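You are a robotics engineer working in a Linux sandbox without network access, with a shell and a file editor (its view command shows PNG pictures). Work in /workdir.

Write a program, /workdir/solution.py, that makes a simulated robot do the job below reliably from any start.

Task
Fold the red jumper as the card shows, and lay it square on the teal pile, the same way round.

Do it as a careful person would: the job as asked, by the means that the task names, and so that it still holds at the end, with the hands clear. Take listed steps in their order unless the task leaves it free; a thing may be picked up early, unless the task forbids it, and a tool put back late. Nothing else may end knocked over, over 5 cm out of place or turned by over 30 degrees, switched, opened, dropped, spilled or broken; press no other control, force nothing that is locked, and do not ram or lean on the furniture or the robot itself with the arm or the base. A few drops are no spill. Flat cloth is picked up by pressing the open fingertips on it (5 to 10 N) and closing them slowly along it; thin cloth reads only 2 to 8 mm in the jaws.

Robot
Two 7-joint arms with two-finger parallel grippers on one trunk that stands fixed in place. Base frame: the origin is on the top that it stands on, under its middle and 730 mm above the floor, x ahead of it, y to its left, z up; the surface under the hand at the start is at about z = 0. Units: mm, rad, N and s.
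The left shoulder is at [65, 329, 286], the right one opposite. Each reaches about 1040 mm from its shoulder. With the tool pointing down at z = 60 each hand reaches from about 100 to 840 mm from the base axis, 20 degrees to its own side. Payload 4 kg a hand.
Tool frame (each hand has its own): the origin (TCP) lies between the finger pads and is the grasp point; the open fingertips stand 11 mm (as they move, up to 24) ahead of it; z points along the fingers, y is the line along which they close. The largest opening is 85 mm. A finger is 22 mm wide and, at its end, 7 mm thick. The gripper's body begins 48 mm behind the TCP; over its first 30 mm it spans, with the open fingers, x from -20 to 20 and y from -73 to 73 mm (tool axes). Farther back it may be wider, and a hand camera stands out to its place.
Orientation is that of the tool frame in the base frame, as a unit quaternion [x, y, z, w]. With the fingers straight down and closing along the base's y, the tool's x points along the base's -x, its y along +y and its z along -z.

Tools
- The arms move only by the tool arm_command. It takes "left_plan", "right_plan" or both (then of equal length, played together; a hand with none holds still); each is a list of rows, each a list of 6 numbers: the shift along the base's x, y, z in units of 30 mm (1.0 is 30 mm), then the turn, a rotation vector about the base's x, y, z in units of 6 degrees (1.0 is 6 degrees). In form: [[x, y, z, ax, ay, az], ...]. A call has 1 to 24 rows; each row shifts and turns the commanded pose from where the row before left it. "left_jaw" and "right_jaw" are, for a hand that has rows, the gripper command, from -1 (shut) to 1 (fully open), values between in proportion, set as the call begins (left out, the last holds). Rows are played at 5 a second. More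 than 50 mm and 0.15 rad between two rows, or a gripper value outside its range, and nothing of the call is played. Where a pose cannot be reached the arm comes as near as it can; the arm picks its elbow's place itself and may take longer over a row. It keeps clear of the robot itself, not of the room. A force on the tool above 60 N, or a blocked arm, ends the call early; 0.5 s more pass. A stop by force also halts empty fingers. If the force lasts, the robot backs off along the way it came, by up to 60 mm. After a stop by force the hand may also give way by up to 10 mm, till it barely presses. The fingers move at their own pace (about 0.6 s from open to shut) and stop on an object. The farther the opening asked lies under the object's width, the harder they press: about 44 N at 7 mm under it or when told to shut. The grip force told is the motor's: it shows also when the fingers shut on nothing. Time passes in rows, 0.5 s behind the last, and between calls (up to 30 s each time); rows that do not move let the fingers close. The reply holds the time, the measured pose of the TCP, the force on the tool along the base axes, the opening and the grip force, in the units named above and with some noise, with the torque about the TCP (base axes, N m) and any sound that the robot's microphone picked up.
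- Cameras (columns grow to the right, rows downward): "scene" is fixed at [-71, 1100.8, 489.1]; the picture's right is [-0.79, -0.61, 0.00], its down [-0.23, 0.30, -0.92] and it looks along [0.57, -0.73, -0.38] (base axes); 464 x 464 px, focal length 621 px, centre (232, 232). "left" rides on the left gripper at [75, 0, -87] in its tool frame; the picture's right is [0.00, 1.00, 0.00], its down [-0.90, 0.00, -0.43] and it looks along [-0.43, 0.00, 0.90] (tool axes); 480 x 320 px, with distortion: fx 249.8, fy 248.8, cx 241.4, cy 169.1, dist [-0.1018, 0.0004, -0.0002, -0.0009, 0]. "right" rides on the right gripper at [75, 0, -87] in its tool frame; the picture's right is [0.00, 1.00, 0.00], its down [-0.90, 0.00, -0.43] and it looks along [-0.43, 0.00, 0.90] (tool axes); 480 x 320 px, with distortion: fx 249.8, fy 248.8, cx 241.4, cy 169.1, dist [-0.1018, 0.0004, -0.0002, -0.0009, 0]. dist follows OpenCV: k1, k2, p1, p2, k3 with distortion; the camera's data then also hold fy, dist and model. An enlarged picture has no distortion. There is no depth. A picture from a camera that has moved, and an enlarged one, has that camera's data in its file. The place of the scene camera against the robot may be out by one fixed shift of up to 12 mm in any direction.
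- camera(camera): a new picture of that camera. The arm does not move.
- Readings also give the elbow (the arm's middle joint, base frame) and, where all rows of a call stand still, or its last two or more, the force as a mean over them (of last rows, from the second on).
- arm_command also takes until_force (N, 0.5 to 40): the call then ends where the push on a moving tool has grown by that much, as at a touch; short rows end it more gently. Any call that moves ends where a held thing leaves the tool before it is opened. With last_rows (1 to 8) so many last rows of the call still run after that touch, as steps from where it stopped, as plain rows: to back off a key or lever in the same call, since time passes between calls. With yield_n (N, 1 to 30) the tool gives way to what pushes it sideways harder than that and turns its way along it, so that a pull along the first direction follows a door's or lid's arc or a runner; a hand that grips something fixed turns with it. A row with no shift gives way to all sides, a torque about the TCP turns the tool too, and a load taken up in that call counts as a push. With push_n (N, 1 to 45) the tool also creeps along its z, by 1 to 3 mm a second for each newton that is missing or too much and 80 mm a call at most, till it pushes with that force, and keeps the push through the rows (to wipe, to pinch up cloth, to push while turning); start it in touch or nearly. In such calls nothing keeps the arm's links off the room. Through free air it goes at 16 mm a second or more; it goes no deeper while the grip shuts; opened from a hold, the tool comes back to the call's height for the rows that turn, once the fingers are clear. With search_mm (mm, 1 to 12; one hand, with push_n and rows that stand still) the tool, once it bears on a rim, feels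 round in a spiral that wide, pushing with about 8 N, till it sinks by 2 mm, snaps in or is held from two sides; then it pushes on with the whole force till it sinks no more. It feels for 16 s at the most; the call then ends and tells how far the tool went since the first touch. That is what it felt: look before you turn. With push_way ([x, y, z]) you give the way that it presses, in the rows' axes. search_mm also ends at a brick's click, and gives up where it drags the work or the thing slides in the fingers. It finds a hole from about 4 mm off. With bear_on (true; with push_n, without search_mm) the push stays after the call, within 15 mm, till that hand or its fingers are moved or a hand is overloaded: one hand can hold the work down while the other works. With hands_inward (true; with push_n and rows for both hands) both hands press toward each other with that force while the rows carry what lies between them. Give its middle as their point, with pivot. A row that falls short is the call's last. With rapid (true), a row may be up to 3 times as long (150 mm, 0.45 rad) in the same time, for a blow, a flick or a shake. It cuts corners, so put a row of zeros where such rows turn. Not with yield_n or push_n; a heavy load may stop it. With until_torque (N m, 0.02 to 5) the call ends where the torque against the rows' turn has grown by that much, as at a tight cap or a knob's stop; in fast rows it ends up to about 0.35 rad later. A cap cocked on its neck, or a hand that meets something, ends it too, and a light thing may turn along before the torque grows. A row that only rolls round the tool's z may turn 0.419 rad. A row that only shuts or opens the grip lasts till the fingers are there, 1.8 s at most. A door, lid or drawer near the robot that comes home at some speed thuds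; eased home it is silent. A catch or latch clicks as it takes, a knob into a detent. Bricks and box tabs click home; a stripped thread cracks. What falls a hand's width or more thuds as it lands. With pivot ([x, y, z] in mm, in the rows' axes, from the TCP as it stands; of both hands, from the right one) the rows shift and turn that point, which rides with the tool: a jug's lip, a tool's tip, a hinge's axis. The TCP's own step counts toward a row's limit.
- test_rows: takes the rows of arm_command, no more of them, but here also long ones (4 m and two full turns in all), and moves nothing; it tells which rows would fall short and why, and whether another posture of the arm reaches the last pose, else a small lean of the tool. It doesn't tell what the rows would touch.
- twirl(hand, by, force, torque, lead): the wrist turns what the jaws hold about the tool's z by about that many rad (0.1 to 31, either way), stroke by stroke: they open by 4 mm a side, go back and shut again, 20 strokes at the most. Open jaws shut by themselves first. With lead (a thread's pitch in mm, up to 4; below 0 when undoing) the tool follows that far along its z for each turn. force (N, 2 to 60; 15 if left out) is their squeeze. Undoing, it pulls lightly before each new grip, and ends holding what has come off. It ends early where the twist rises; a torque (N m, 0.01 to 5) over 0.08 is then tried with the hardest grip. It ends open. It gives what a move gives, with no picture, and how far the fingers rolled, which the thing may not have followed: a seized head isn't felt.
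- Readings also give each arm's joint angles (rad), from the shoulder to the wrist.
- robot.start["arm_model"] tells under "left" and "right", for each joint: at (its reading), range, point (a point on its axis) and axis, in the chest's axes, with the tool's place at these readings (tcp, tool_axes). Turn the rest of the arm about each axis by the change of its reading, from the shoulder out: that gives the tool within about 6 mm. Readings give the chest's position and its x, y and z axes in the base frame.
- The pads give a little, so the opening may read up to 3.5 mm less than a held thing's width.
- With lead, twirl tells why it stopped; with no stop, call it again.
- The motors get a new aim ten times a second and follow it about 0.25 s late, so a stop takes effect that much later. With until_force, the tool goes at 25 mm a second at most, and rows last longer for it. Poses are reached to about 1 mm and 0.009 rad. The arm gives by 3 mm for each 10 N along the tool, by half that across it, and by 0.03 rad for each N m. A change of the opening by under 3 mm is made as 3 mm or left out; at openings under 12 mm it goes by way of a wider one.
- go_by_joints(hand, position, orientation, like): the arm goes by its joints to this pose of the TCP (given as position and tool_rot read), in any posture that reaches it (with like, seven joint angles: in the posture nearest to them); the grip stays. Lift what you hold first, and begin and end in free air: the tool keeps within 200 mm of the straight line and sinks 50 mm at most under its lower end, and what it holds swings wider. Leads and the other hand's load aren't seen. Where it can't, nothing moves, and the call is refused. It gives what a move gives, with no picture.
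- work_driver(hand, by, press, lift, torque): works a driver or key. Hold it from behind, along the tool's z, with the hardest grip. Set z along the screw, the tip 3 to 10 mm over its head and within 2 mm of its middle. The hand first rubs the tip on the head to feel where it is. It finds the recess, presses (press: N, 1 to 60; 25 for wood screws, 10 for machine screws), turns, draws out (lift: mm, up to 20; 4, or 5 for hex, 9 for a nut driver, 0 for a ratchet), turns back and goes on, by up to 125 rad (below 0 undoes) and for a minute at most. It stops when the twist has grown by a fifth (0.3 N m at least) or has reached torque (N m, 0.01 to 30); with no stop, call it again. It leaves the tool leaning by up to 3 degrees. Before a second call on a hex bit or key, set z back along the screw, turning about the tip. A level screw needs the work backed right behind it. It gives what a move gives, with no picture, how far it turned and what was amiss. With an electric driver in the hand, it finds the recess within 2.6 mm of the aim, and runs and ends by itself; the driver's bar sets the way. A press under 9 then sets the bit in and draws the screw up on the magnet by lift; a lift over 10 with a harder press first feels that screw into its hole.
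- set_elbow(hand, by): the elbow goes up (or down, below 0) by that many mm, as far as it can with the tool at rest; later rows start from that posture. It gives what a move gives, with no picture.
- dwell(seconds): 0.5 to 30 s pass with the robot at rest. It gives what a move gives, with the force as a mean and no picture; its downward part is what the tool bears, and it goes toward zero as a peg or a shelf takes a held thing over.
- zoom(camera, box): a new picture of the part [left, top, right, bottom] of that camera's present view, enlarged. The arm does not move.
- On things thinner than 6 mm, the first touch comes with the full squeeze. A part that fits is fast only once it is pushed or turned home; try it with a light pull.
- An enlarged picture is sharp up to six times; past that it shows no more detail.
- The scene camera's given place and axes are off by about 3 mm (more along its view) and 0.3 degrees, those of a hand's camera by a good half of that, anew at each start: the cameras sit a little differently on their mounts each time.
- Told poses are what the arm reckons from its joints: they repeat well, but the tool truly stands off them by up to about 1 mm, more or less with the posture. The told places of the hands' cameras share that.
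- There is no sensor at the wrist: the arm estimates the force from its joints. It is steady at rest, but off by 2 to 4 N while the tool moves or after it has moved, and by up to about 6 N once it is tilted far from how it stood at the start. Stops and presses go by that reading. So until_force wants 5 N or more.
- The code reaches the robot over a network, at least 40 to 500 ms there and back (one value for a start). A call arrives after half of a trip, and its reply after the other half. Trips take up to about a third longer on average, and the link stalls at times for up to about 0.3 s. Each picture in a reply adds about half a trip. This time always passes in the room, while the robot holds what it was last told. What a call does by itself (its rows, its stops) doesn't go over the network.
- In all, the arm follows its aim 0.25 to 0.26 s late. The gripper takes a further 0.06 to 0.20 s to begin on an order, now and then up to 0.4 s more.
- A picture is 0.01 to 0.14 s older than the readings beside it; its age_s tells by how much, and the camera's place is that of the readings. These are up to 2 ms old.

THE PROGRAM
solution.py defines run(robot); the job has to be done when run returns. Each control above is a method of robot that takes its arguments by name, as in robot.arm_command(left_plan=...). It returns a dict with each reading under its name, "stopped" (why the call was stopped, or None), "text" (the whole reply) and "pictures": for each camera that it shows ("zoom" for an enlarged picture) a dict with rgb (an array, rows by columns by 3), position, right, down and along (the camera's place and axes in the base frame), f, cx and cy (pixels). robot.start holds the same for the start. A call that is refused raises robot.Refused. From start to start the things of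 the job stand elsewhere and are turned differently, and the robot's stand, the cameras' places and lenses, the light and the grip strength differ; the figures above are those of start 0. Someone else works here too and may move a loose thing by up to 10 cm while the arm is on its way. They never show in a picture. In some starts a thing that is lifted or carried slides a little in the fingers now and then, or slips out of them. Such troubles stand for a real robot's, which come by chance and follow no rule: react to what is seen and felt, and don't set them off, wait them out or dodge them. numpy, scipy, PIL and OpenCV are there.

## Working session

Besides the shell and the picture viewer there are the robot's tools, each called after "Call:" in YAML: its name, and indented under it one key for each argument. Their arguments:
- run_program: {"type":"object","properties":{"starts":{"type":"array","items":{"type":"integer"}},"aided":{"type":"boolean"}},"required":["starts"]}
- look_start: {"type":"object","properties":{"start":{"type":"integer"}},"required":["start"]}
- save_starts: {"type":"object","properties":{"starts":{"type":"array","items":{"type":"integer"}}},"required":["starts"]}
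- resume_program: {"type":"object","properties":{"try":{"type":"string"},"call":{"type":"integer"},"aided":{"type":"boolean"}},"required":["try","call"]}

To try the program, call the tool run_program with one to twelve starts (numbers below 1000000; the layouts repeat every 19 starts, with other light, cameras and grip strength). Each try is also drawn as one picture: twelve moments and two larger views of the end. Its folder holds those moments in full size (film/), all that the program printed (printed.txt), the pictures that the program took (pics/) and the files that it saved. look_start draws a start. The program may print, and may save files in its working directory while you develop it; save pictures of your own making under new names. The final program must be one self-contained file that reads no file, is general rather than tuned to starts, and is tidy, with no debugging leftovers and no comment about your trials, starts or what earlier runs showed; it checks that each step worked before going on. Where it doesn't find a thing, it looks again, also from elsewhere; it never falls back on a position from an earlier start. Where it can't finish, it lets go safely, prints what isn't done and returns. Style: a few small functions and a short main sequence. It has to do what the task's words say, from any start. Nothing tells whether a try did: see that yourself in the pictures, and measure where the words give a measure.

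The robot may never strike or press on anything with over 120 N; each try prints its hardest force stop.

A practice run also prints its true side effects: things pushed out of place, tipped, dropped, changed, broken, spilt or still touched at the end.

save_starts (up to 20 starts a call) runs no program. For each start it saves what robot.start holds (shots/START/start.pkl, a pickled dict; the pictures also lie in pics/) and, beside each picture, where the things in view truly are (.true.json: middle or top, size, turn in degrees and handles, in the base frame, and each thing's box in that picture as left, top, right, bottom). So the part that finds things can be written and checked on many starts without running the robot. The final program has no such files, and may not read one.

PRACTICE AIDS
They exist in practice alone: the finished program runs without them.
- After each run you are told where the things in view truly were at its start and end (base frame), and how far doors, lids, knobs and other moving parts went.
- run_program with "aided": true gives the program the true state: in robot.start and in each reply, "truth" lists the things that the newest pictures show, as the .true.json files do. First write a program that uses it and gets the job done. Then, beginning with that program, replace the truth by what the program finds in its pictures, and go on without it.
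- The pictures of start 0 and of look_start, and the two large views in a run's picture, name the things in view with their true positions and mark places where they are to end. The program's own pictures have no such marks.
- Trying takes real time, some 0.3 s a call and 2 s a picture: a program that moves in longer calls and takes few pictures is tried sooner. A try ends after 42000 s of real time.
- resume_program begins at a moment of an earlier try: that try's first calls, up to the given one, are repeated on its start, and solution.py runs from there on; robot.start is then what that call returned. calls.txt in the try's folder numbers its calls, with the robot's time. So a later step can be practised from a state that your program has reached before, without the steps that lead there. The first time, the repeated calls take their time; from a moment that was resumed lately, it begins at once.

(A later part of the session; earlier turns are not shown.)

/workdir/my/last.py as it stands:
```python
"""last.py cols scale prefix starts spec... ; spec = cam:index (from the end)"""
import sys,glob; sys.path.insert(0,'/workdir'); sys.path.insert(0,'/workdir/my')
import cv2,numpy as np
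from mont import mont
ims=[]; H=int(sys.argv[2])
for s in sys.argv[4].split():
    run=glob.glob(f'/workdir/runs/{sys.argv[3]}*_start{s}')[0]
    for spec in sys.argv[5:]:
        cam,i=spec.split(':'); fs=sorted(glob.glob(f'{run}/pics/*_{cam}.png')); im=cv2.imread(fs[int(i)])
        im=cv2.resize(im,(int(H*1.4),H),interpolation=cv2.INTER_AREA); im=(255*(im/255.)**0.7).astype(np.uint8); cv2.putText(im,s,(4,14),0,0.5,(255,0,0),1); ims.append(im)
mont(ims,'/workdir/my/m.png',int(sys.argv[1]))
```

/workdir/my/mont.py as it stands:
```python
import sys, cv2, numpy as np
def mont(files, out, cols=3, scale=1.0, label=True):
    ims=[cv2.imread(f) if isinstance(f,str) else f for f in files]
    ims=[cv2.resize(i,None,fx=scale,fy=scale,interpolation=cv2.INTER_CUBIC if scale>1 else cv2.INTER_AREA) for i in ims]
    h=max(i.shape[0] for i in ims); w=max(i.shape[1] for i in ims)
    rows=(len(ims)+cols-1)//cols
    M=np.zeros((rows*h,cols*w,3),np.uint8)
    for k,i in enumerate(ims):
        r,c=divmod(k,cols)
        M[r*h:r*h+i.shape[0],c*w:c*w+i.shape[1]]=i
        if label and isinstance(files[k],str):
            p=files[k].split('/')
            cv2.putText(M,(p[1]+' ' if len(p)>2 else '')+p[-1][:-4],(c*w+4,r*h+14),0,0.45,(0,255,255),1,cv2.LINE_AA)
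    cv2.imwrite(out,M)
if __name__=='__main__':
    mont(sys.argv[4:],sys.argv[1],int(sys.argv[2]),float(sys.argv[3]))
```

View /workdir/my/m1.png

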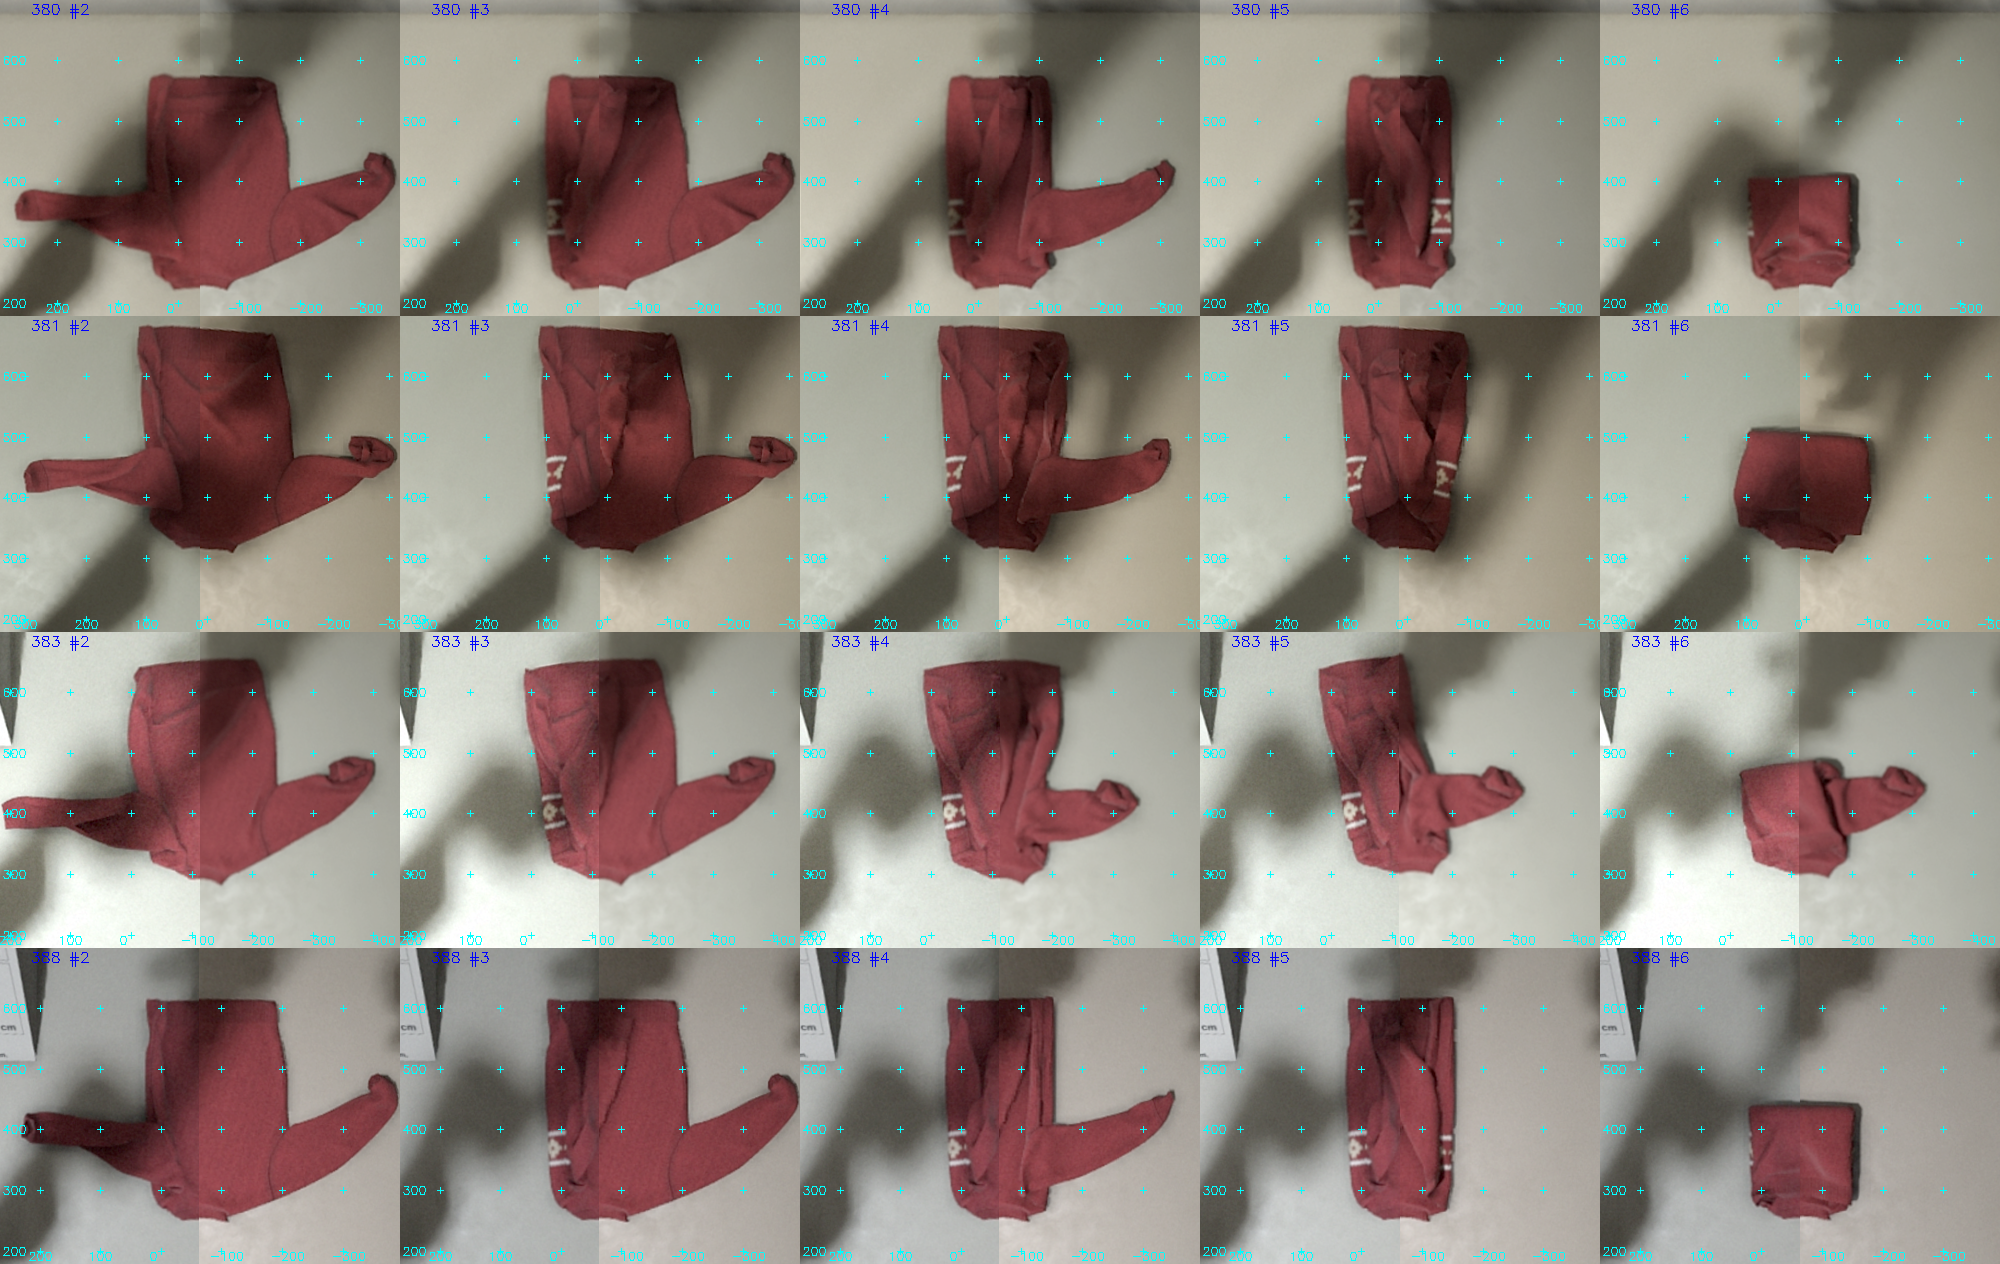

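View /workdir/my/m2.png

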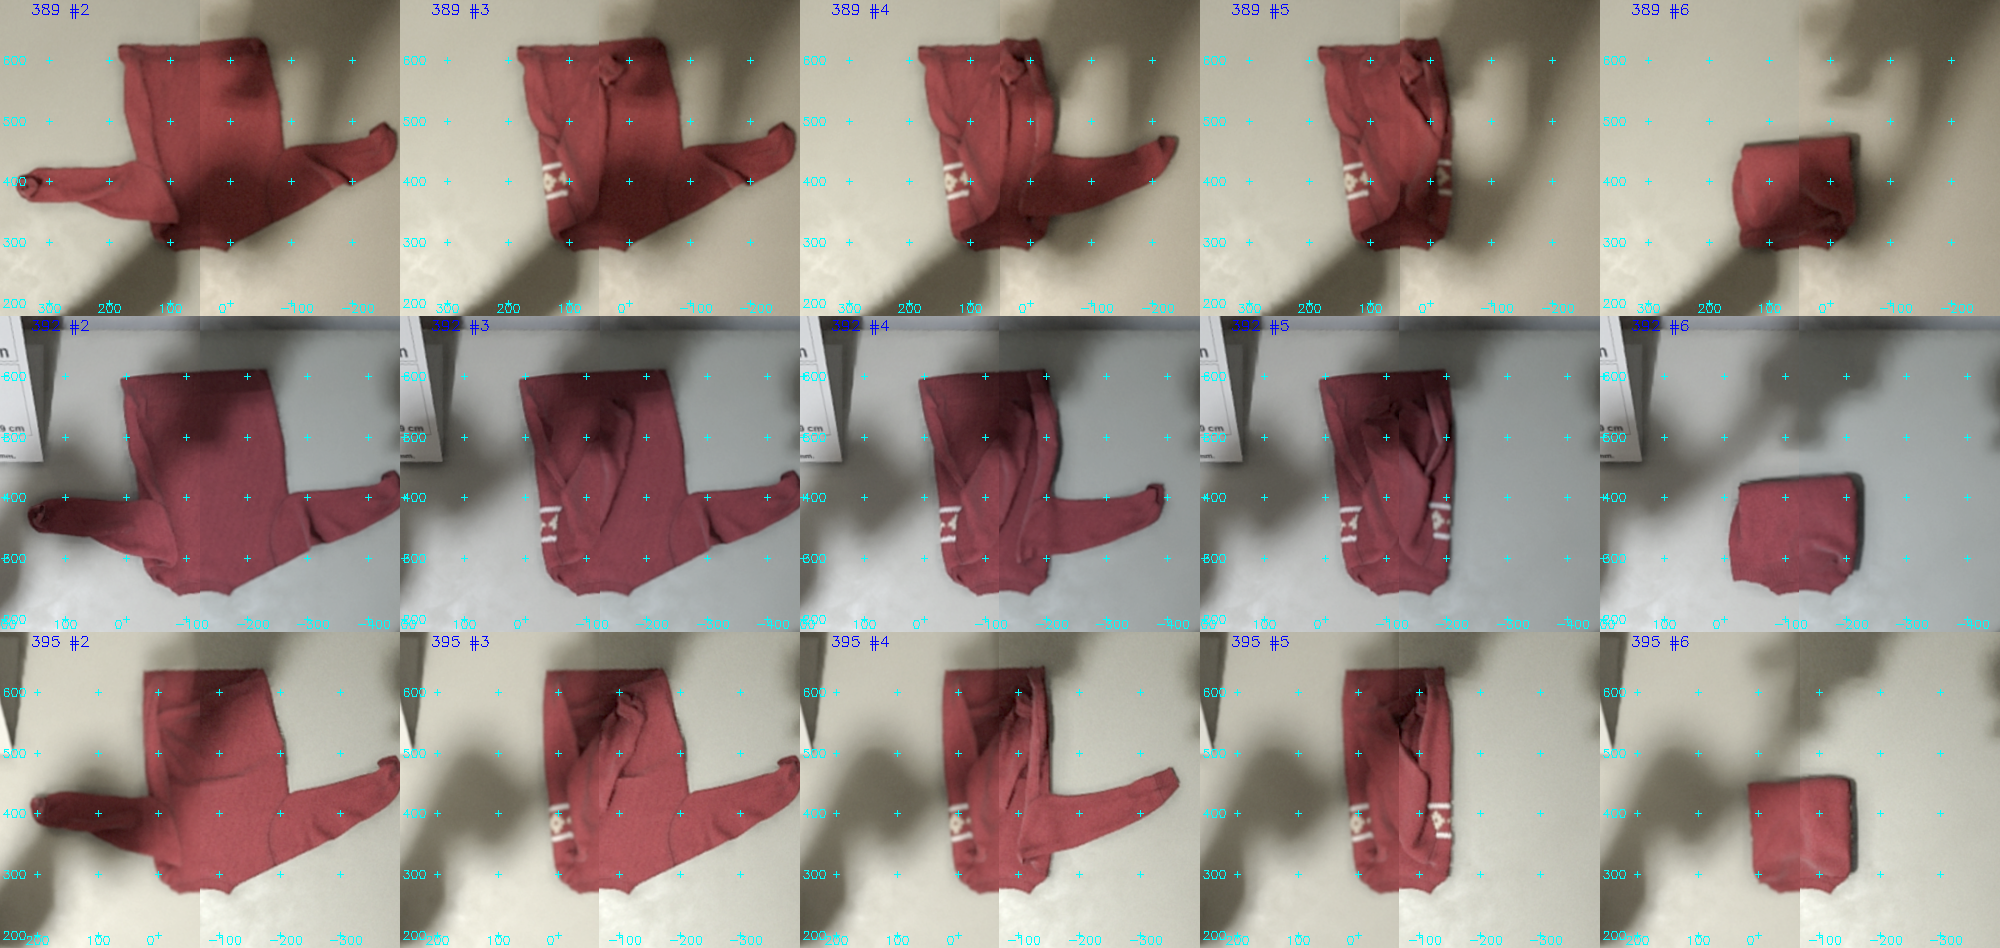

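```bash
cd /workdir && cat src/x_air.py; cat my/dry.py; for s in 21 24 31; do echo == $s; grep -B3 -A1 "TROUBLE" runs/019_start$s/log.txt | cut -c1-420 | head -24; done
```

```text
def _shape(polys,o):
    m=np.zeros(GRID.shape[:2],np.uint8)
    for p in polys: cv2.fillPoly(m,[((np.array(p)+o-GRID[0,0])/2)[:,::-1].round().astype(np.int32)],1)
    return GRID[m>0]
def _half(k,st):
    b={0:[(0,0),(0,40),(42,148),(150,148),(355,129),(355,0)],1:[(0,0),(0,40),(20,87),(355,87),(355,0)]}[min(st,1)]
    s={0:[[(42,148),(150,148),(180,330),(140,340)]],1:[[(60,80),(170,80),(150,280),(110,280)]],2:[]}[st]
    return [[(u,k*v) for u,v in p] for p in [b]+s]
_seq=[[[(-55,129),(-55,-129),(150,-148),(150,148)]]]+[_half(1,a)+_half(-1,b) for a,b in ((0,0),(1,0),(2,0),(2,1),(2,2))]+[[[(0,40),(10,88),(185,88),(185,-88),(10,-88),(0,-40)]]]
_look=look
def look(arms,y,level=6):
    arms.picture=lambda c:arms.robot.start['pictures'][c]
    _look(arms,y,level); del arms.picture
    return _shape(_seq.pop(0),[arms.wall-450,y])
_rows=Arms.rows; _eased=Arms.eased; _in=[0]
def rows(self,*a):
    _in[0]=1; r=_rows(self,*a); _in[0]=0; return r
def eased(self,paths):
    t=self.robot.known.get('red jumper')
    if t and _in[0]:
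        for p in paths.values(): p[1:,2]=np.maximum(p[1:,2],np.interp(length(p[1:,:2]-t['centre'][:2])[:,0],[90,165,190],[115,60,-50]))
    return _eased(self,paths)
Arms.rows=rows; Arms.eased=eased
def snap(*a): pass
def report(arms,*a): log(arms,'end')
def show_truth(a): pass
"""dry run of solution.py against a fake robot with made-up silhouettes: dry.py layout..."""
import sys,os,json,glob; sys.path.insert(0,'/workdir'); sys.path.insert(0,'/workdir/my')
import numpy as np, pickle, cv2
from scipy.spatial.transform import Rotation as Rot
import solution as S
from heaps import truth
LAY={0:(558,605,288,612,-74),1:(610,670,336,649,-54),2:(554,309,273,418,-115),3:(605,410,326,434,-102),4:(411,722,122,725,-71),5:(557,318,288,343,-71),6:(614,325,331,268,-66),7:(459,474,186,491,-83),8:(613,417,334,461,-109),9:(610,702,330,678,-81),10:(508,684,228,646,-123),11:(607,362,336,388,-93),12:(555,346,272,388,-111),13:(606,684,328,644,-90),14:(561,670,278,641,-123),15:(606,446,320,398,-109),16:(604,428,323,444,-90),17:(610,620,329,684,-115),18:(563,459,285,397,-97)}
class Fake:
    class Refused(Exception): pass
    def __init__(s,k):
        s.start=pickle.load(open(f'/workdir/shots/{k}/start.pkl','rb')); s.st=dict(s.start); s.n=0; s.sw={h:8 for h in S.HANDS}; s.said=-9; s.L=LAY[k]
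    def out(s): s.st['stopped']=None; return dict(s.st)
    def fix(s,h):
        p=np.array(s.st[h+'_position']); R=Rot.from_quat(s.st[h+'_tool_rot']); w=p-R.apply([0,0,310]); a=S.Arms(s); a.state=s.st
        j=S.joint_angles(h,a.pose(h),s.sw[h]); s.st[h+'_joint angles']=j.round(2).tolist(); s.st[h+'_elbow']=S.elbow_at(h,w,s.sw[h]).round().tolist(); d=np.linalg.norm(w-S.shoulder(h))
        o=S.OTHER[h]; ow=np.array(s.st[o+'_position'])-Rot.from_quat(s.st[o+'_tool_rot']).apply([0,0,310])
        def line(h,w): e=np.array(s.st[h+'_elbow']); return np.vstack([np.linspace(e,w,8),np.linspace(w,np.array(s.st[h+'_position'])*0.7+0.3*w,6)])
        gap=S.length(line(h,w)[:,None]-line(o,ow)[None]).min()
        cam=p+R.apply([75,0,-87]); cx,cy=s.L[:2]; near=[q.round() for q in (cam,*np.linspace(p,w,6)[1:]) if (q[2]<300 and abs(q[1]-cy)<255 and q[0]>cx-76+0.5*q[2]-50) or q[0]>cx+135-(30 if q is cam else 55)]
        if (d>733 or d<250 or abs(j[6])>2.85 or j[5]>2 or j[5]<0.1 or abs(j[4])>2.7 or gap<135 or near) and s.n>s.said+5: s.said=s.n; print('   KIN',h,p.round(),w.round(),round(d),np.array2string(j,precision=2),'gap',round(gap),near)
    def go_by_joints(s,hand,position,orientation,like): s.st[hand+'_position']=position; s.st[hand+'_tool_rot']=orientation; s.fix(hand); return s.out()
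    def set_elbow(s,hand,by): return s.out()
    def arm_command(s,**a):
        n=len(a.get('left_plan',a.get('right_plan'))); assert 1<=n<=24
        for h in S.HANDS:
            if h+'_jaw' in a: s.st[h+'_width']=max((a[h+'_jaw']+1)*42.5,5)
        for i in range(n):
            s.n+=1
            for h in S.HANDS:
                if h+'_plan' in a:
                    r=np.array(a[h+'_plan'][i]); assert np.linalg.norm(r[:3])*30<=50 and np.radians(np.linalg.norm(r[3:])*6)<=0.15,r
                    s.st[h+'_position']=(s.st[h+'_position']+r[:3]*30).tolist(); s.st[h+'_tool_rot']=(Rot.from_rotvec(r[3:]*6,degrees=True)*Rot.from_quat(s.st[h+'_tool_rot'])).as_quat().tolist(); s.fix(h)
        return s.out()
    def camera(s,camera): return s.start
def shape(polys,o):
    m=np.zeros(S.GRID.shape[:2],np.uint8)
    for p in polys: cv2.fillPoly(m,[((np.array(p)+o-S.GRID[0,0])/2)[:,::-1].round().astype(np.int32)],1)
    return S.GRID[m>0]
def patch(k):
    L=LAY[k]; t=truth(k); c=np.array(t['centre'][:2]); oc=np.array(t['own_corners'])[:,:2]; H=S.Frame(c,S.bearing(oc[0]-oc[1])-90)
    S.find_card=lambda p:np.array([L[0]-88.,L[1]]); S.find_pile=lambda p:S.Frame(L[2:4],L[4]+90)
    S.find_tip=lambda pts,way:H.at(34,71) if way>0 else H.at(32,-100)
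    def half(k,st):
        b={0:[(0,0),(0,40),(42,148),(150,148),(355,129),(355,0)],1:[(0,0),(0,40),(20,87),(355,87),(355,0)]}[min(st,1)]
        s={0:[[(42,148),(150,148),(180,330),(140,340)]],1:[[(60,80),(170,80),(150,280),(110,280)]],2:[]}[st]
        return [[(u,k*v) for u,v in p] for p in [b]+s]
    seq=[[[(-55,129),(-55,-129),(150,-148),(150,148)]]]+[half(1,a)+half(-1,b) for a,b in ((0,0),(1,0),(2,0),(2,1),(2,2))]+[[[(0,40),(10,88),(185,88),(185,-88),(10,-88),(0,-40)]]]
    def look(arms,y,level=6):
        real_look(arms,y,level); return shape(seq.pop(0),[arms.wall-450,y])
    S.look=look; S.report=lambda *a:None
    lp=S.largest_patch
real_look=S.look; lp=S.largest_patch
if __name__=='__main__':
    if os.environ.get('Q'): S.log=lambda *a:None
    for k in map(int,sys.argv[1:]):
        print('=====',k); patch(k); f=Fake(k); S.run(f); print('rows',f.n)
== 21
[down] t=103.5 real=94 l:[300, 7, 113, 0, 0, -6] F[1, -1, 0] w35.9 sw10 r:[576, -13, 1, 0, 0, -6] F[1, 0, 1] w35.9 sw-18
[shut] t=104.6 real=96 l:[300, -11, 115, 0, 0, -6] F[0, 0, 0] w0.0 sw10 r:[576, -31, 0, 0, 0, -6] F[0, 1, 0] w0.0 sw-18
[laid] t=109.3 real=101 l:[299, -86, 107, 0, 6, 24] F[0, 0, -1] w0.0 sw34 r:[576, -68, 11, 0, 0, 25] F[1, 0, 0] w0.0 sw2
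   TROUBLE arm_command None ['left hand out of reach, approached as far as the arm can: row 1 (row 1: the arm would meet the other arm; short by 19.0 mm and 0.0 rad)'] [([297.6, -100.8, 131.2], [0.887, 0.981, -0.731, 1.189, 0.721, 1.625, -1.627], [285.1, 65.1, 523.1]), ([575.3, -99.6, 41.8], [0.115, 0.866, -0.12, 1.569, -0.541, 0.695, 0.229], [379.0, -298.0, 559.1])]
Traceback (most recent call last):
== 24
    sleeve 30:87/-120 55:87/-176 100:87/-264 160:87/-335 220:87/-142 280:87/-136 340:87/-132 ends -2 354
[down] t=165.2 real=144 l:[580, -253, 3, -1, 18, 1] F[-2, -1, 2] w35.8 sw8 r:[304, -273, 2, 0, -1, 7] F[0, 3, 3] w35.8 sw14
[shut] t=166.4 real=146 l:[579, -234, 3, 0, 17, 4] F[-1, -1, 2] w0.0 sw8 r:[305, -255, 0, 0, 0, 6] F[0, 1, 1] w0.0 sw12
   TROUBLE arm_command None ['right hand out of reach, approached as far as the arm can: row 7 (row 7: joint 1 at its end (1 is at the shoulder); short by 14.0 mm and 0.087 rad)'] [([578.4, -189.2, 46.5], [0.48, 1.136, -0.468, 0.976, 0.162, 0.808, -0.731], [400.0, 159.9, 465.1]), ([304.1, -186.0, 94.4], [3.06, -1.065, 1.655, 2.246, 1.126, 1.518, -2.058], [425.0, -346.9, 495.0])]
[laid] t=169.3 real=149 l:[579, -199, 24, 0, 2, -23] F[-1, 3, 0] w0.0 sw26 r:[306, -193, 72, 0, 5, -18] F[1, -1, 0] w0.0 sw66
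   TROUBLE arm_command None ['right hand out of reach, approached as far as the arm can: row 1 (row 1: joint 1 at its end (1 is at the shoulder); short by 21.0 mm and 0.0 rad)'] [([578.8, -167.4, 56.0], [0.438, 1.096, -0.476, 1.045, 0.157, 0.787, -0.712], [400.0, 177.2, 481.1]), ([304.9, -183.5, 97.1], [3.063, -1.059, 1.653, 2.234, 1.117, 1.522, -2.053], [423.8, -347.0, 497.0])]
Traceback (most recent call last):
== 31
[down] t=105.2 real=93 l:[304, 40, 66, 0, 0, -6] F[-2, 0, -1] w36.0 sw8 r:[580, 19, 1, 0, 0, -6] F[0, 0, 3] w36.0 sw-20
[shut] t=106.6 real=95 l:[303, 21, 77, 0, 0, -6] F[-1, 0, -2] w0.0 sw10 r:[580, 0, 1, 0, 0, -6] F[1, 0, 0] w0.0 sw-20
[laid] t=108.6 real=97 l:[303, -56, 111, 0, 6, 25] F[1, 0, -1] w0.0 sw4 r:[580, -37, 12, 0, 0, 24] F[-1, 0, 0] w0.0 sw0
   TROUBLE arm_command None ['left hand out of reach, approached as far as the arm can: row 1 (row 1: the arm would meet the other arm; short by 18.0 mm and 0.0 rad)'] [([301.2, -72.2, 134.6], [1.166, 0.812, -0.052, 1.304, 0.29, 1.417, -1.309], [185.0, 52.0, 576.0]), ([579.6, -67.9, 42.7], [0.192, 0.881, -0.094, 1.52, -0.548, 0.707, 0.161], [378.8, -272.9, 554.1])]
Traceback (most recent call last):
```

View /workdir/runs/020_start392/film.png

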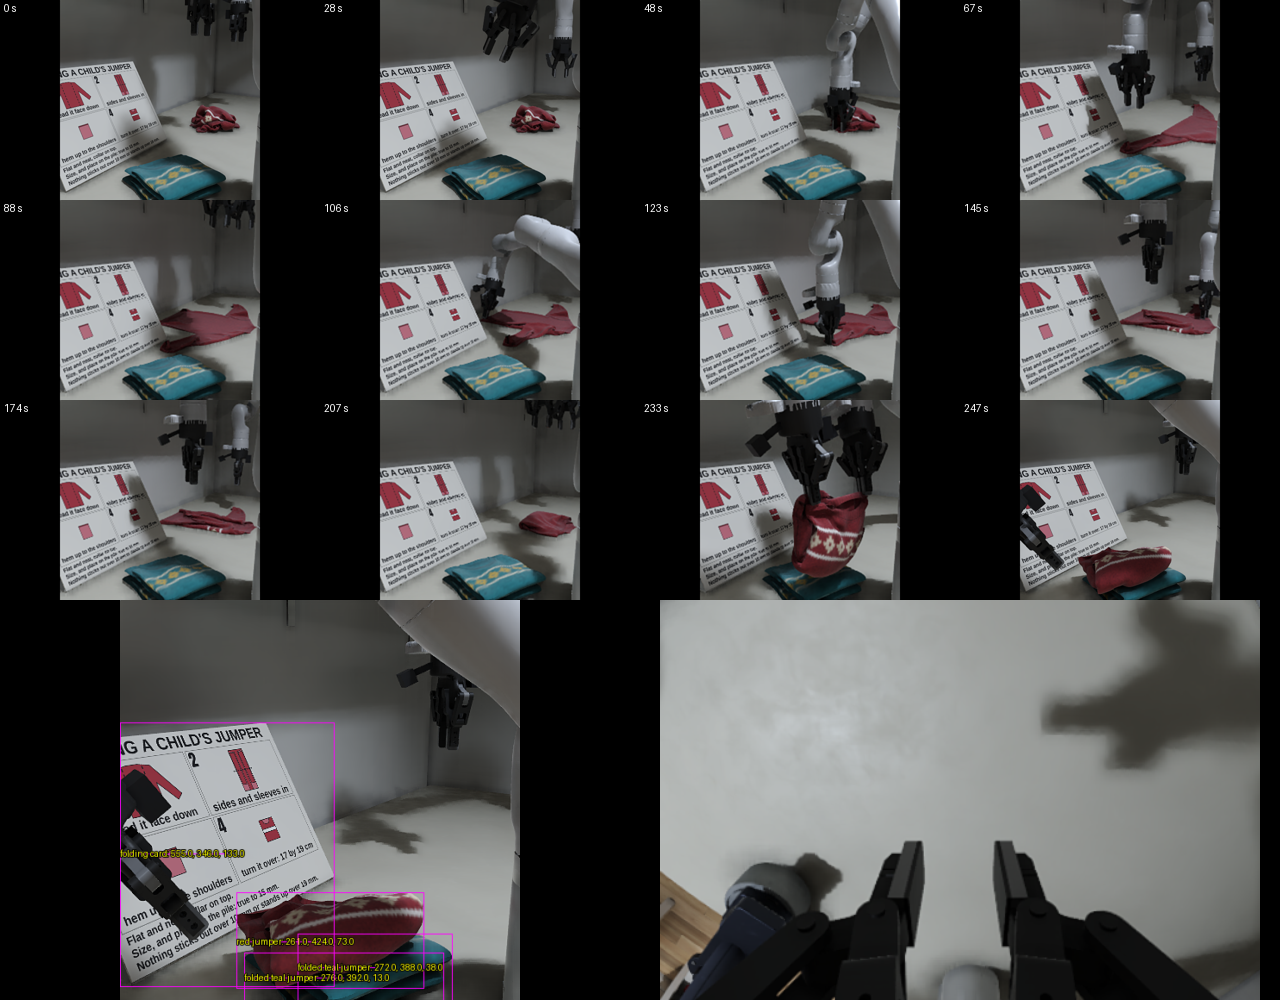

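```bash
cd /workdir && python3 my/last.py 5 280 020 "380 381 388 389 395" left:-5 right:-1 left:-4 left:-3 scene:-2; for s in 380 381 383 388 389 392 395; do echo == $s; tail -16 runs/020_start$s/log.txt | grep -v "^\[end" | cut -c1-200 | head -13; done
```

```text
== 380
[look] t=193.4 real=1721 l:[340, 94, 380, 90, 0, 6] F[1, -1, -2] w40.0 sw-12 r:[340, -166, 380, -90, 0, -6] F[1, 0, 1] w40.0 sw-2
    truth centre=[343, -35, 19] own_corners=[[388, -54, 21], [356, -22, 8], [278, -79, 17], [280, 11, 13]] neck=[228, -38, 2] top_z=52 0.21
    packet 30:72/-72 55:80/-84 100:78/-86 160:85/-86 ends 11 190
[down] t=210.3 real=1744 l:[263, 26, 4, 90, 8, -12] F[2, 0, 5] w48.4 sw0 r:[266, -101, 3, 91, 7, 7] F[-1, 1, 10] w48.4 sw0
[shut] t=211.6 real=1775 l:[270, 26, 7, 90, 8, -12] F[2, 1, 8] w29.5 sw2 r:[273, -100, 6, 90, 8, 7] F[-1, 0, 12] w29.5 sw0
[shut] t=212.9 real=1807 l:[276, 26, 8, 91, 8, -12] F[1, 0, 13] w15.6 sw2 r:[279, -100, 7, 91, 8, 8] F[0, -1, 15] w16.1 sw0
[shut] t=214.4 real=1848 l:[280, 25, 8, 91, 8, -12] F[-4, 0, 14] w7.6 sw2 r:[284, -100, 8, 91, 8, 8] F[-3, -1, 20] w7.9 sw0
[lifted] t=217.6 real=1917 l:[361, 29, 234, 90, 0, -12] F[2, -1, -1] w7.2 sw10 r:[363, -102, 235, 91, 0, 9] F[-1, 3, -1] w6.8 sw8
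    truth centre=[377, -36, 167] own_corners=[[390, -58, 127], [365, -27, 151], [370, -78, 238], [363, 12, 226]] neck=[347, -39, 234] top_z=262 0.09
[over] t=223.7 real=2030 l:[189, 656, 215, 103, 2, -12] F[3, 0, 0] w7.2 sw-8 r:[218, 529, 214, 103, -3, 34] F[0, 2, 0] w6.8 sw32
[placed] t=226.2 real=2080 l:[316, 685, 70, 103, -27, -18] F[-1, -1, 2] w7.2 sw-18 r:[345, 559, 72, 90, -7, 46] F[-2, 3, 2] w6.8 sw40
    truth centre=[282, 610, 70] own_corners=[[252, 579, 71], [266, 615, 85], [350, 580, 79], [314, 665, 62]] neck=[319, 615, 81] top_z=107 0.15
    truth centre=[283, 610, 71] own_corners=[[251, 578, 70], [262, 614, 86], [352, 601, 63], [312, 658, 64]] neck=[320, 614, 82] top_z=108 0.19
== 381
[look] t=183.6 real=1747 l:[387, 142, 381, 90, 0, 6] F[0, 1, -2] w40.4 sw-10 r:[387, -119, 380, -90, 0, -6] F[2, -1, -2] w40.0 sw-4
    truth centre=[440, 8, 17] own_corners=[[470, -4, 21], [462, 5, 16], [387, -1, 14], [377, 44, 5]] neck=[315, 5, 2] top_z=51 0.27
    packet 30:88/-101 55:105/-110 100:109/-115 160:91/-110 ends -7 186
[down] t=197.2 real=1762 l:[361, 72, 5, 89, 12, -12] F[0, 0, 2] w48.8 sw4 r:[347, -56, 5, 89, 12, 10] F[2, 1, 3] w48.0 sw0
[shut] t=198.5 real=1782 l:[368, 72, 6, 89, 12, -12] F[-1, -1, 1] w31.6 sw4 r:[352, -56, 6, 90, 12, 10] F[-1, 0, 5] w32.4 sw0
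[shut] t=199.8 real=1805 l:[375, 73, 7, 89, 12, -12] F[-2, 0, 5] w16.8 sw4 r:[361, -55, 6, 89, 12, 10] F[2, 2, 4] w15.6 sw0
[shut] t=201.3 real=1840 l:[382, 72, 8, 90, 13, -12] F[-2, 0, 10] w7.2 sw4 r:[367, -55, 5, 89, 12, 10] F[0, 2, 8] w7.6 sw0
[lifted] t=204.3 real=1898 l:[453, 73, 235, 89, 4, -12] F[-2, 0, -1] w6.8 sw8 r:[452, -57, 235, 89, 4, 10] F[1, 0, 0] w6.8 sw12
    truth centre=[465, 14, 164] own_corners=[[467, 6, 133], [463, 14, 139], [462, -1, 212], [452, 44, 233]] neck=[437, -2, 228] top_z=264 0.1
[over] t=209.5 real=1997 l:[226, 654, 220, 125, 7, -10] F[0, 0, -2] w6.4 sw-8 r:[301, 547, 221, 123, 5, 40] F[2, 2, 1] w6.8 sw28
[placed] t=212.4 real=2056 l:[335, 730, 71, 125, -18, -27] F[1, 0, 0] w6.4 sw-18 r:[409, 623, 70, 106, 14, 62] F[2, 2, 3] w6.8 sw34
    truth centre=[330, 652, 69] own_corners=[[317, 628, 78], [316, 637, 80], [380, 672, 68], [350, 705, 71]] neck=[366, 662, 79] top_z=99 0.18
    truth centre=[332, 656, 67] own_corners=[[316, 628, 78], [314, 638, 80], [375, 681, 57], [357, 711, 61]] neck=[371, 670, 79] top_z=100 0.25
== 383
[look] t=205.7 real=1736 l:[379, 16, 379, 90, 0, 6] F[2, 0, -1] w40.2 sw-14 r:[379, -245, 380, -90, 0, -6] F[-1, 0, -2] w39.9 sw-2
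    truth centre=[415, -133, 16] own_corners=[[364, -159, 20], [455, -249, 13], [348, -138, 16], [357, -92, 22]] neck=[299, -113, 2] top_z=49 0.28
    packet 30:33/-69 55:75/-82 100:84/-156 160:86/-205 ends 15 199
[down] t=221.8 real=1755 l:[337, -49, 6, 94, 13, -11] F[1, 0, 1] w40.2 sw-4 r:[334, -178, 4, 94, 10, 4] F[-1, -1, 5] w40.9 sw0
[shut] t=223.1 real=1777 l:[341, -48, 5, 94, 13, -11] F[1, 0, 2] w26.9 sw-2 r:[339, -177, 4, 94, 10, 5] F[-4, 0, 7] w27.3 sw0
[shut] t=224.4 real=1801 l:[347, -48, 6, 94, 13, -11] F[2, 0, 3] w12.9 sw-2 r:[345, -177, 5, 94, 11, 6] F[0, 1, 6] w14.3 sw0
[shut] t=225.9 real=1838 l:[351, -48, 6, 94, 13, -11] F[0, 0, 6] w8.0 sw-2 r:[350, -176, 5, 94, 12, 6] F[-3, 1, 11] w7.7 sw0
[lifted] t=228.7 real=1895 l:[426, -42, 236, 94, 1, -12] F[3, -2, -2] w6.6 sw8 r:[435, -172, 234, 94, 2, 10] F[-1, 1, -2] w5.9 sw10
    truth centre=[437, -121, 150] own_corners=[[444, -154, 216], [486, -236, 3], [440, -136, 228], [440, -89, 223]] neck=[412, -109, 228] top_z=269 0.1
[over] t=233.7 real=1983 l:[258, 522, 222, 76, -3, -12] F[3, 0, -2] w6.3 sw-4 r:[225, 396, 222, 76, -1, 13] F[0, 0, -1] w5.9 sw26
[placed] t=236.3 real=2034 l:[391, 488, 70, 75, -32, -4] F[4, -2, -2] w6.3 sw-10 r:[359, 362, 70, 74, -24, 21] F[-1, 1, 1] w5.9 sw40
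    truth centre=[312, 425, 61] own_corners=[[360, 377, 56], [321, 320, 6], [364, 399, 62], [372, 440, 59]] neck=[357, 429, 80] top_z=98 0.2
    truth centre=[312, 424, 61] own_corners=[[359, 378, 57], [321, 320, 6], [360, 399, 63], [371, 439, 57]] neck=[372, 421, 84] top_z=101 0.24
== 388
[shut] t=182.8 real=1575 l:[586, -2, 5, 90, -6, -10] F[0, 0, 4] w3.6 sw4 r:[590, -126, 5, -90, -6, 10] F[1, 0, 5] w3.6 sw-12
[laid] t=186.9 real=1645 l:[298, -3, 23, 89, 22, -10] F[0, 0, 0] w3.1 sw-14 r:[297, -127, 23, -91, 15, 1] F[-1, -1, 1] w3.6 sw-10
[look] t=192.3 real=1691 l:[388, 67, 380, 90, 0, 6] F[-2, 1, -2] w40.1 sw-12 r:[387, -193, 381, -90, 0, -6] F[0, 0, 1] w40.3 sw-10
    truth centre=[375, -66, 18] own_corners=[[420, -108, 21], [421, -29, 32], [315, -143, 20], [318, -19, 18]] neck=[255, -62, 2] top_z=47 0.22
    packet 30:80/-86 55:81/-88 100:80/-87 160:86/-89 ends 0 180
[down] t=210.1 real=1723 l:[296, -2, 5, 90, 12, -12] F[-1, 0, 4] w48.5 sw-2 r:[289, -130, 3, 90, 10, 2] F[0, 0, 8] w45.6 sw-6
[shut] t=212.0 real=1772 l:[318, -4, 8, 90, 12, -12] F[-1, -1, 9] w8.9 sw-2 r:[311, -129, 7, 90, 13, 4] F[-1, 0, 16] w10.3 sw-8
[lifted] t=215.8 real=1854 l:[391, -2, 235, 89, 0, -12] F[-1, -1, -2] w7.7 sw10 r:[391, -132, 234, 90, -1, 9] F[0, 1, -1] w8.4 sw18
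    truth centre=[398, -65, 164] own_corners=[[405, -106, 119], [416, -27, 124], [396, -145, 218], [397, -22, 228]] neck=[370, -62, 232] top_z=264 0.08
[over] t=221.3 real=1963 l:[274, 556, 218, 69, -4, -11] F[-1, -1, -1] w7.7 sw0 r:[227, 435, 219, 70, -1, 19] F[-1, 1, 1] w8.4 sw36
[placed] t=223.8 real=2018 l:[398, 506, 70, 69, -32, 0] F[-3, 0, 1] w7.2 sw-2 r:[351, 387, 72, 68, -22, 24] F[0, 2, 1] w8.4 sw46
    truth centre=[321, 471, 69] own_corners=[[267, 446, 69], [303, 519, 63], [337, 380, 57], [385, 488, 55]] neck=[362, 458, 85] top_z=101 0.18
    truth centre=[322, 471, 69] own_corners=[[265, 447, 68], [303, 519, 62], [338, 381, 63], [383, 490, 57]] neck=[401, 443, 75] top_z=101 0.23
== 389
[look] t=218.1 real=1951 l:[383, 180, 380, 90, 0, 6] F[1, 0, -2] w40.2 sw-6 r:[384, -80, 380, -90, 0, -6] F[2, -1, 0] w40.6 sw-10
    truth centre=[404, 55, 19] own_corners=[[419, 34, 21], [430, 59, 20], [351, 32, 14], [353, 67, 14]] neck=[291, 55, 2] top_z=54 0.24
    packet 30:95/-68 55:96/-91 100:105/-95 160:96/-95 ends 18 195
[down] t=235.8 real=1970 l:[314, 120, 6, 94, 17, -2] F[-1, -1, 4] w48.4 sw-14 r:[323, -8, 8, 94, 17, 11] F[3, -1, 4] w48.4 sw-10
[shut] t=237.2 real=1994 l:[320, 120, 6, 94, 18, -2] F[-1, 0, 4] w32.4 sw-14 r:[329, -9, 7, 93, 17, 11] F[0, 0, 2] w28.9 sw-10
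[shut] t=238.7 real=2023 l:[328, 120, 5, 94, 18, -3] F[1, 0, 4] w13.7 sw-12 r:[336, -8, 6, 93, 18, 11] F[1, -2, 3] w15.2 sw-10
[shut] t=240.3 real=2064 l:[335, 120, 6, 94, 18, -3] F[0, 1, 12] w6.6 sw-12 r:[341, -6, 6, 94, 18, 11] F[0, -2, 8] w7.0 sw-10
[lifted] t=243.6 real=2133 l:[413, 127, 236, 93, 0, -12] F[0, -2, -2] w5.1 sw14 r:[421, -3, 235, 94, -1, 10] F[2, 0, 0] w6.6 sw16
    truth centre=[428, 61, 160] own_corners=[[429, 39, 144], [428, 66, 134], [435, 40, 206], [418, 75, 212]] neck=[405, 60, 235] top_z=264 0.09
[over] t=249.3 real=2205 l:[233, 734, 215, 97, 1, -12] F[1, 0, -2] w5.1 sw6 r:[250, 605, 215, 96, 3, 49] F[3, 0, 1] w6.6 sw28
[placed] t=252.0 real=2243 l:[368, 751, 71, 97, -29, -15] F[1, 0, 0] w5.1 sw2 r:[383, 621, 73, 78, 7, 61] F[2, 1, 2] w6.6 sw40
    truth centre=[314, 679, 70] own_corners=[[302, 655, 77], [291, 681, 77], [362, 663, 56], [355, 694, 68]] neck=[364, 683, 82] top_z=102 0.18
    truth centre=[315, 679, 69] own_corners=[[300, 654, 77], [290, 681, 77], [360, 664, 56], [351, 693, 62]] neck=[401, 685, 68] top_z=101 0.24
== 392
[look] t=206.7 real=1790 l:[331, 8, 380, 88, 0, 6] F[2, 0, 0] w40.5 sw-16 r:[331, -253, 381, -90, 0, -6] F[0, 0, 0] w39.9 sw2
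    truth centre=[364, -122, 17] own_corners=[[410, -155, 19], [391, -125, 12], [302, -138, 11], [296, -88, 12]] neck=[243, -124, 2] top_z=46 0.26
    packet 30:111/-90 55:113/-96 100:112/-99 160:95/-98 ends -7 181
[down] t=221.1 real=1808 l:[277, -49, 6, 91, 11, -17] F[3, 2, 6] w40.8 sw0 r:[262, -178, 5, 91, 10, -9] F[0, 0, 6] w39.9 sw0
[shut] t=222.4 real=1829 l:[282, -49, 7, 91, 12, -17] F[-2, 3, 8] w26.7 sw0 r:[267, -179, 5, 91, 10, -9] F[1, -1, 4] w26.1 sw0
[shut] t=223.7 real=1853 l:[288, -50, 6, 91, 12, -17] F[-2, 4, 8] w12.3 sw0 r:[271, -179, 4, 91, 10, -9] F[0, -1, 8] w12.9 sw0
[shut] t=224.7 real=1876 l:[292, -50, 7, 90, 12, -17] F[-4, 3, 12] w6.3 sw0 r:[276, -179, 4, 91, 11, -8] F[1, 0, 9] w2.1 sw-2
[lifted] t=228.1 real=1939 l:[365, -45, 234, 92, 1, -11] F[0, 2, -1] w4.5 sw6 r:[367, -175, 237, 92, 0, 11] F[0, 0, 0] w1.5 sw26
    truth centre=[374, -98, 145] own_corners=[[387, -116, 96], [366, -102, 119], [385, -120, 196], [361, -84, 222]] neck=[355, -126, 236] top_z=257 0.1
[over] t=232.7 real=2018 l:[215, 488, 231, 67, -5, -11] F[1, 2, -1] w4.5 sw0 r:[164, 368, 231, 68, -15, 9] F[0, 0, 0] w1.5 sw48
[placed] t=236.1 real=2081 l:[350, 430, 70, 65, -37, 8] F[1, 0, -1] w3.9 sw-14 r:[299, 310, 71, 67, -38, 27] F[0, 0, 0] w1.5 sw62
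    truth centre=[262, 421, 74] own_corners=[[220, 415, 76], [237, 430, 90], [281, 376, 60], [323, 399, 63]] neck=[313, 360, 79] top_z=105 0.18
    truth centre=[261, 424, 73] own_corners=[[218, 417, 74], [234, 434, 88], [280, 376, 62], [323, 402, 67]] neck=[323, 357, 68] top_z=106 0.19
== 395
[look] t=192.5 real=1760 l:[378, 61, 380, 90, 0, 6] F[-3, 0, 0] w40.1 sw-12 r:[379, -199, 380, -90, 0, -6] F[0, -1, -1] w39.5 sw-6
    truth centre=[390, -65, 19] own_corners=[[353, -92, 19], [418, -51, 13], [327, -85, 16], [346, -30, 33]] neck=[273, -66, 3] top_z=52 0.22
    packet 30:76/-85 55:77/-86 100:78/-88 160:82/-88 ends -8 177
[down] t=209.5 real=1780 l:[309, -8, 6, 92, 12, -12] F[-2, 2, 6] w48.1 sw-2 r:[308, -136, 3, 91, 10, 5] F[0, -1, 7] w48.1 sw-4
[shut] t=210.8 real=1805 l:[316, -8, 6, 92, 13, -12] F[-3, 0, 5] w31.2 sw-2 r:[315, -136, 4, 92, 10, 5] F[0, -4, 6] w31.2 sw-4
[shut] t=212.1 real=1836 l:[323, -8, 8, 92, 13, -12] F[-2, 4, 10] w16.0 sw-2 r:[322, -135, 5, 92, 12, 6] F[-1, -2, 7] w15.6 sw-4
[shut] t=213.1 real=1864 l:[328, -9, 9, 92, 13, -12] F[-3, 1, 14] w7.2 sw-2 r:[329, -135, 6, 92, 12, 7] F[-1, 0, 14] w7.2 sw-4
[lifted] t=216.6 real=1941 l:[406, -4, 235, 92, 0, -12] F[-2, -1, -1] w6.8 sw10 r:[409, -134, 235, 92, -1, 10] F[2, -1, 0] w7.2 sw14
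    truth centre=[420, -63, 170] own_corners=[[420, -88, 205], [414, -49, 141], [413, -86, 232], [421, -27, 218]] neck=[393, -64, 231] top_z=267 0.09
[over] t=222.1 real=2053 l:[259, 491, 214, 69, -4, -11] F[0, -2, 2] w6.8 sw0 r:[212, 370, 215, 70, -4, 9] F[0, -2, -1] w7.2 sw28
[placed] t=225.5 real=2125 l:[380, 445, 70, 68, -37, 6] F[-4, -2, 2] w6.5 sw-2 r:[334, 323, 70, 68, -38, 26] F[0, -3, 1] w6.8 sw48
    truth centre=[308, 410, 70] own_corners=[[329, 379, 63], [289, 435, 81], [352, 369, 66], [356, 428, 55]] neck=[348, 394, 78] top_z=100 0.17
    truth centre=[309, 410, 69] own_corners=[[328, 380, 66], [286, 436, 81], [351, 373, 66], [354, 429, 56]] neck=[395, 378, 56] top_z=101 0.22
```

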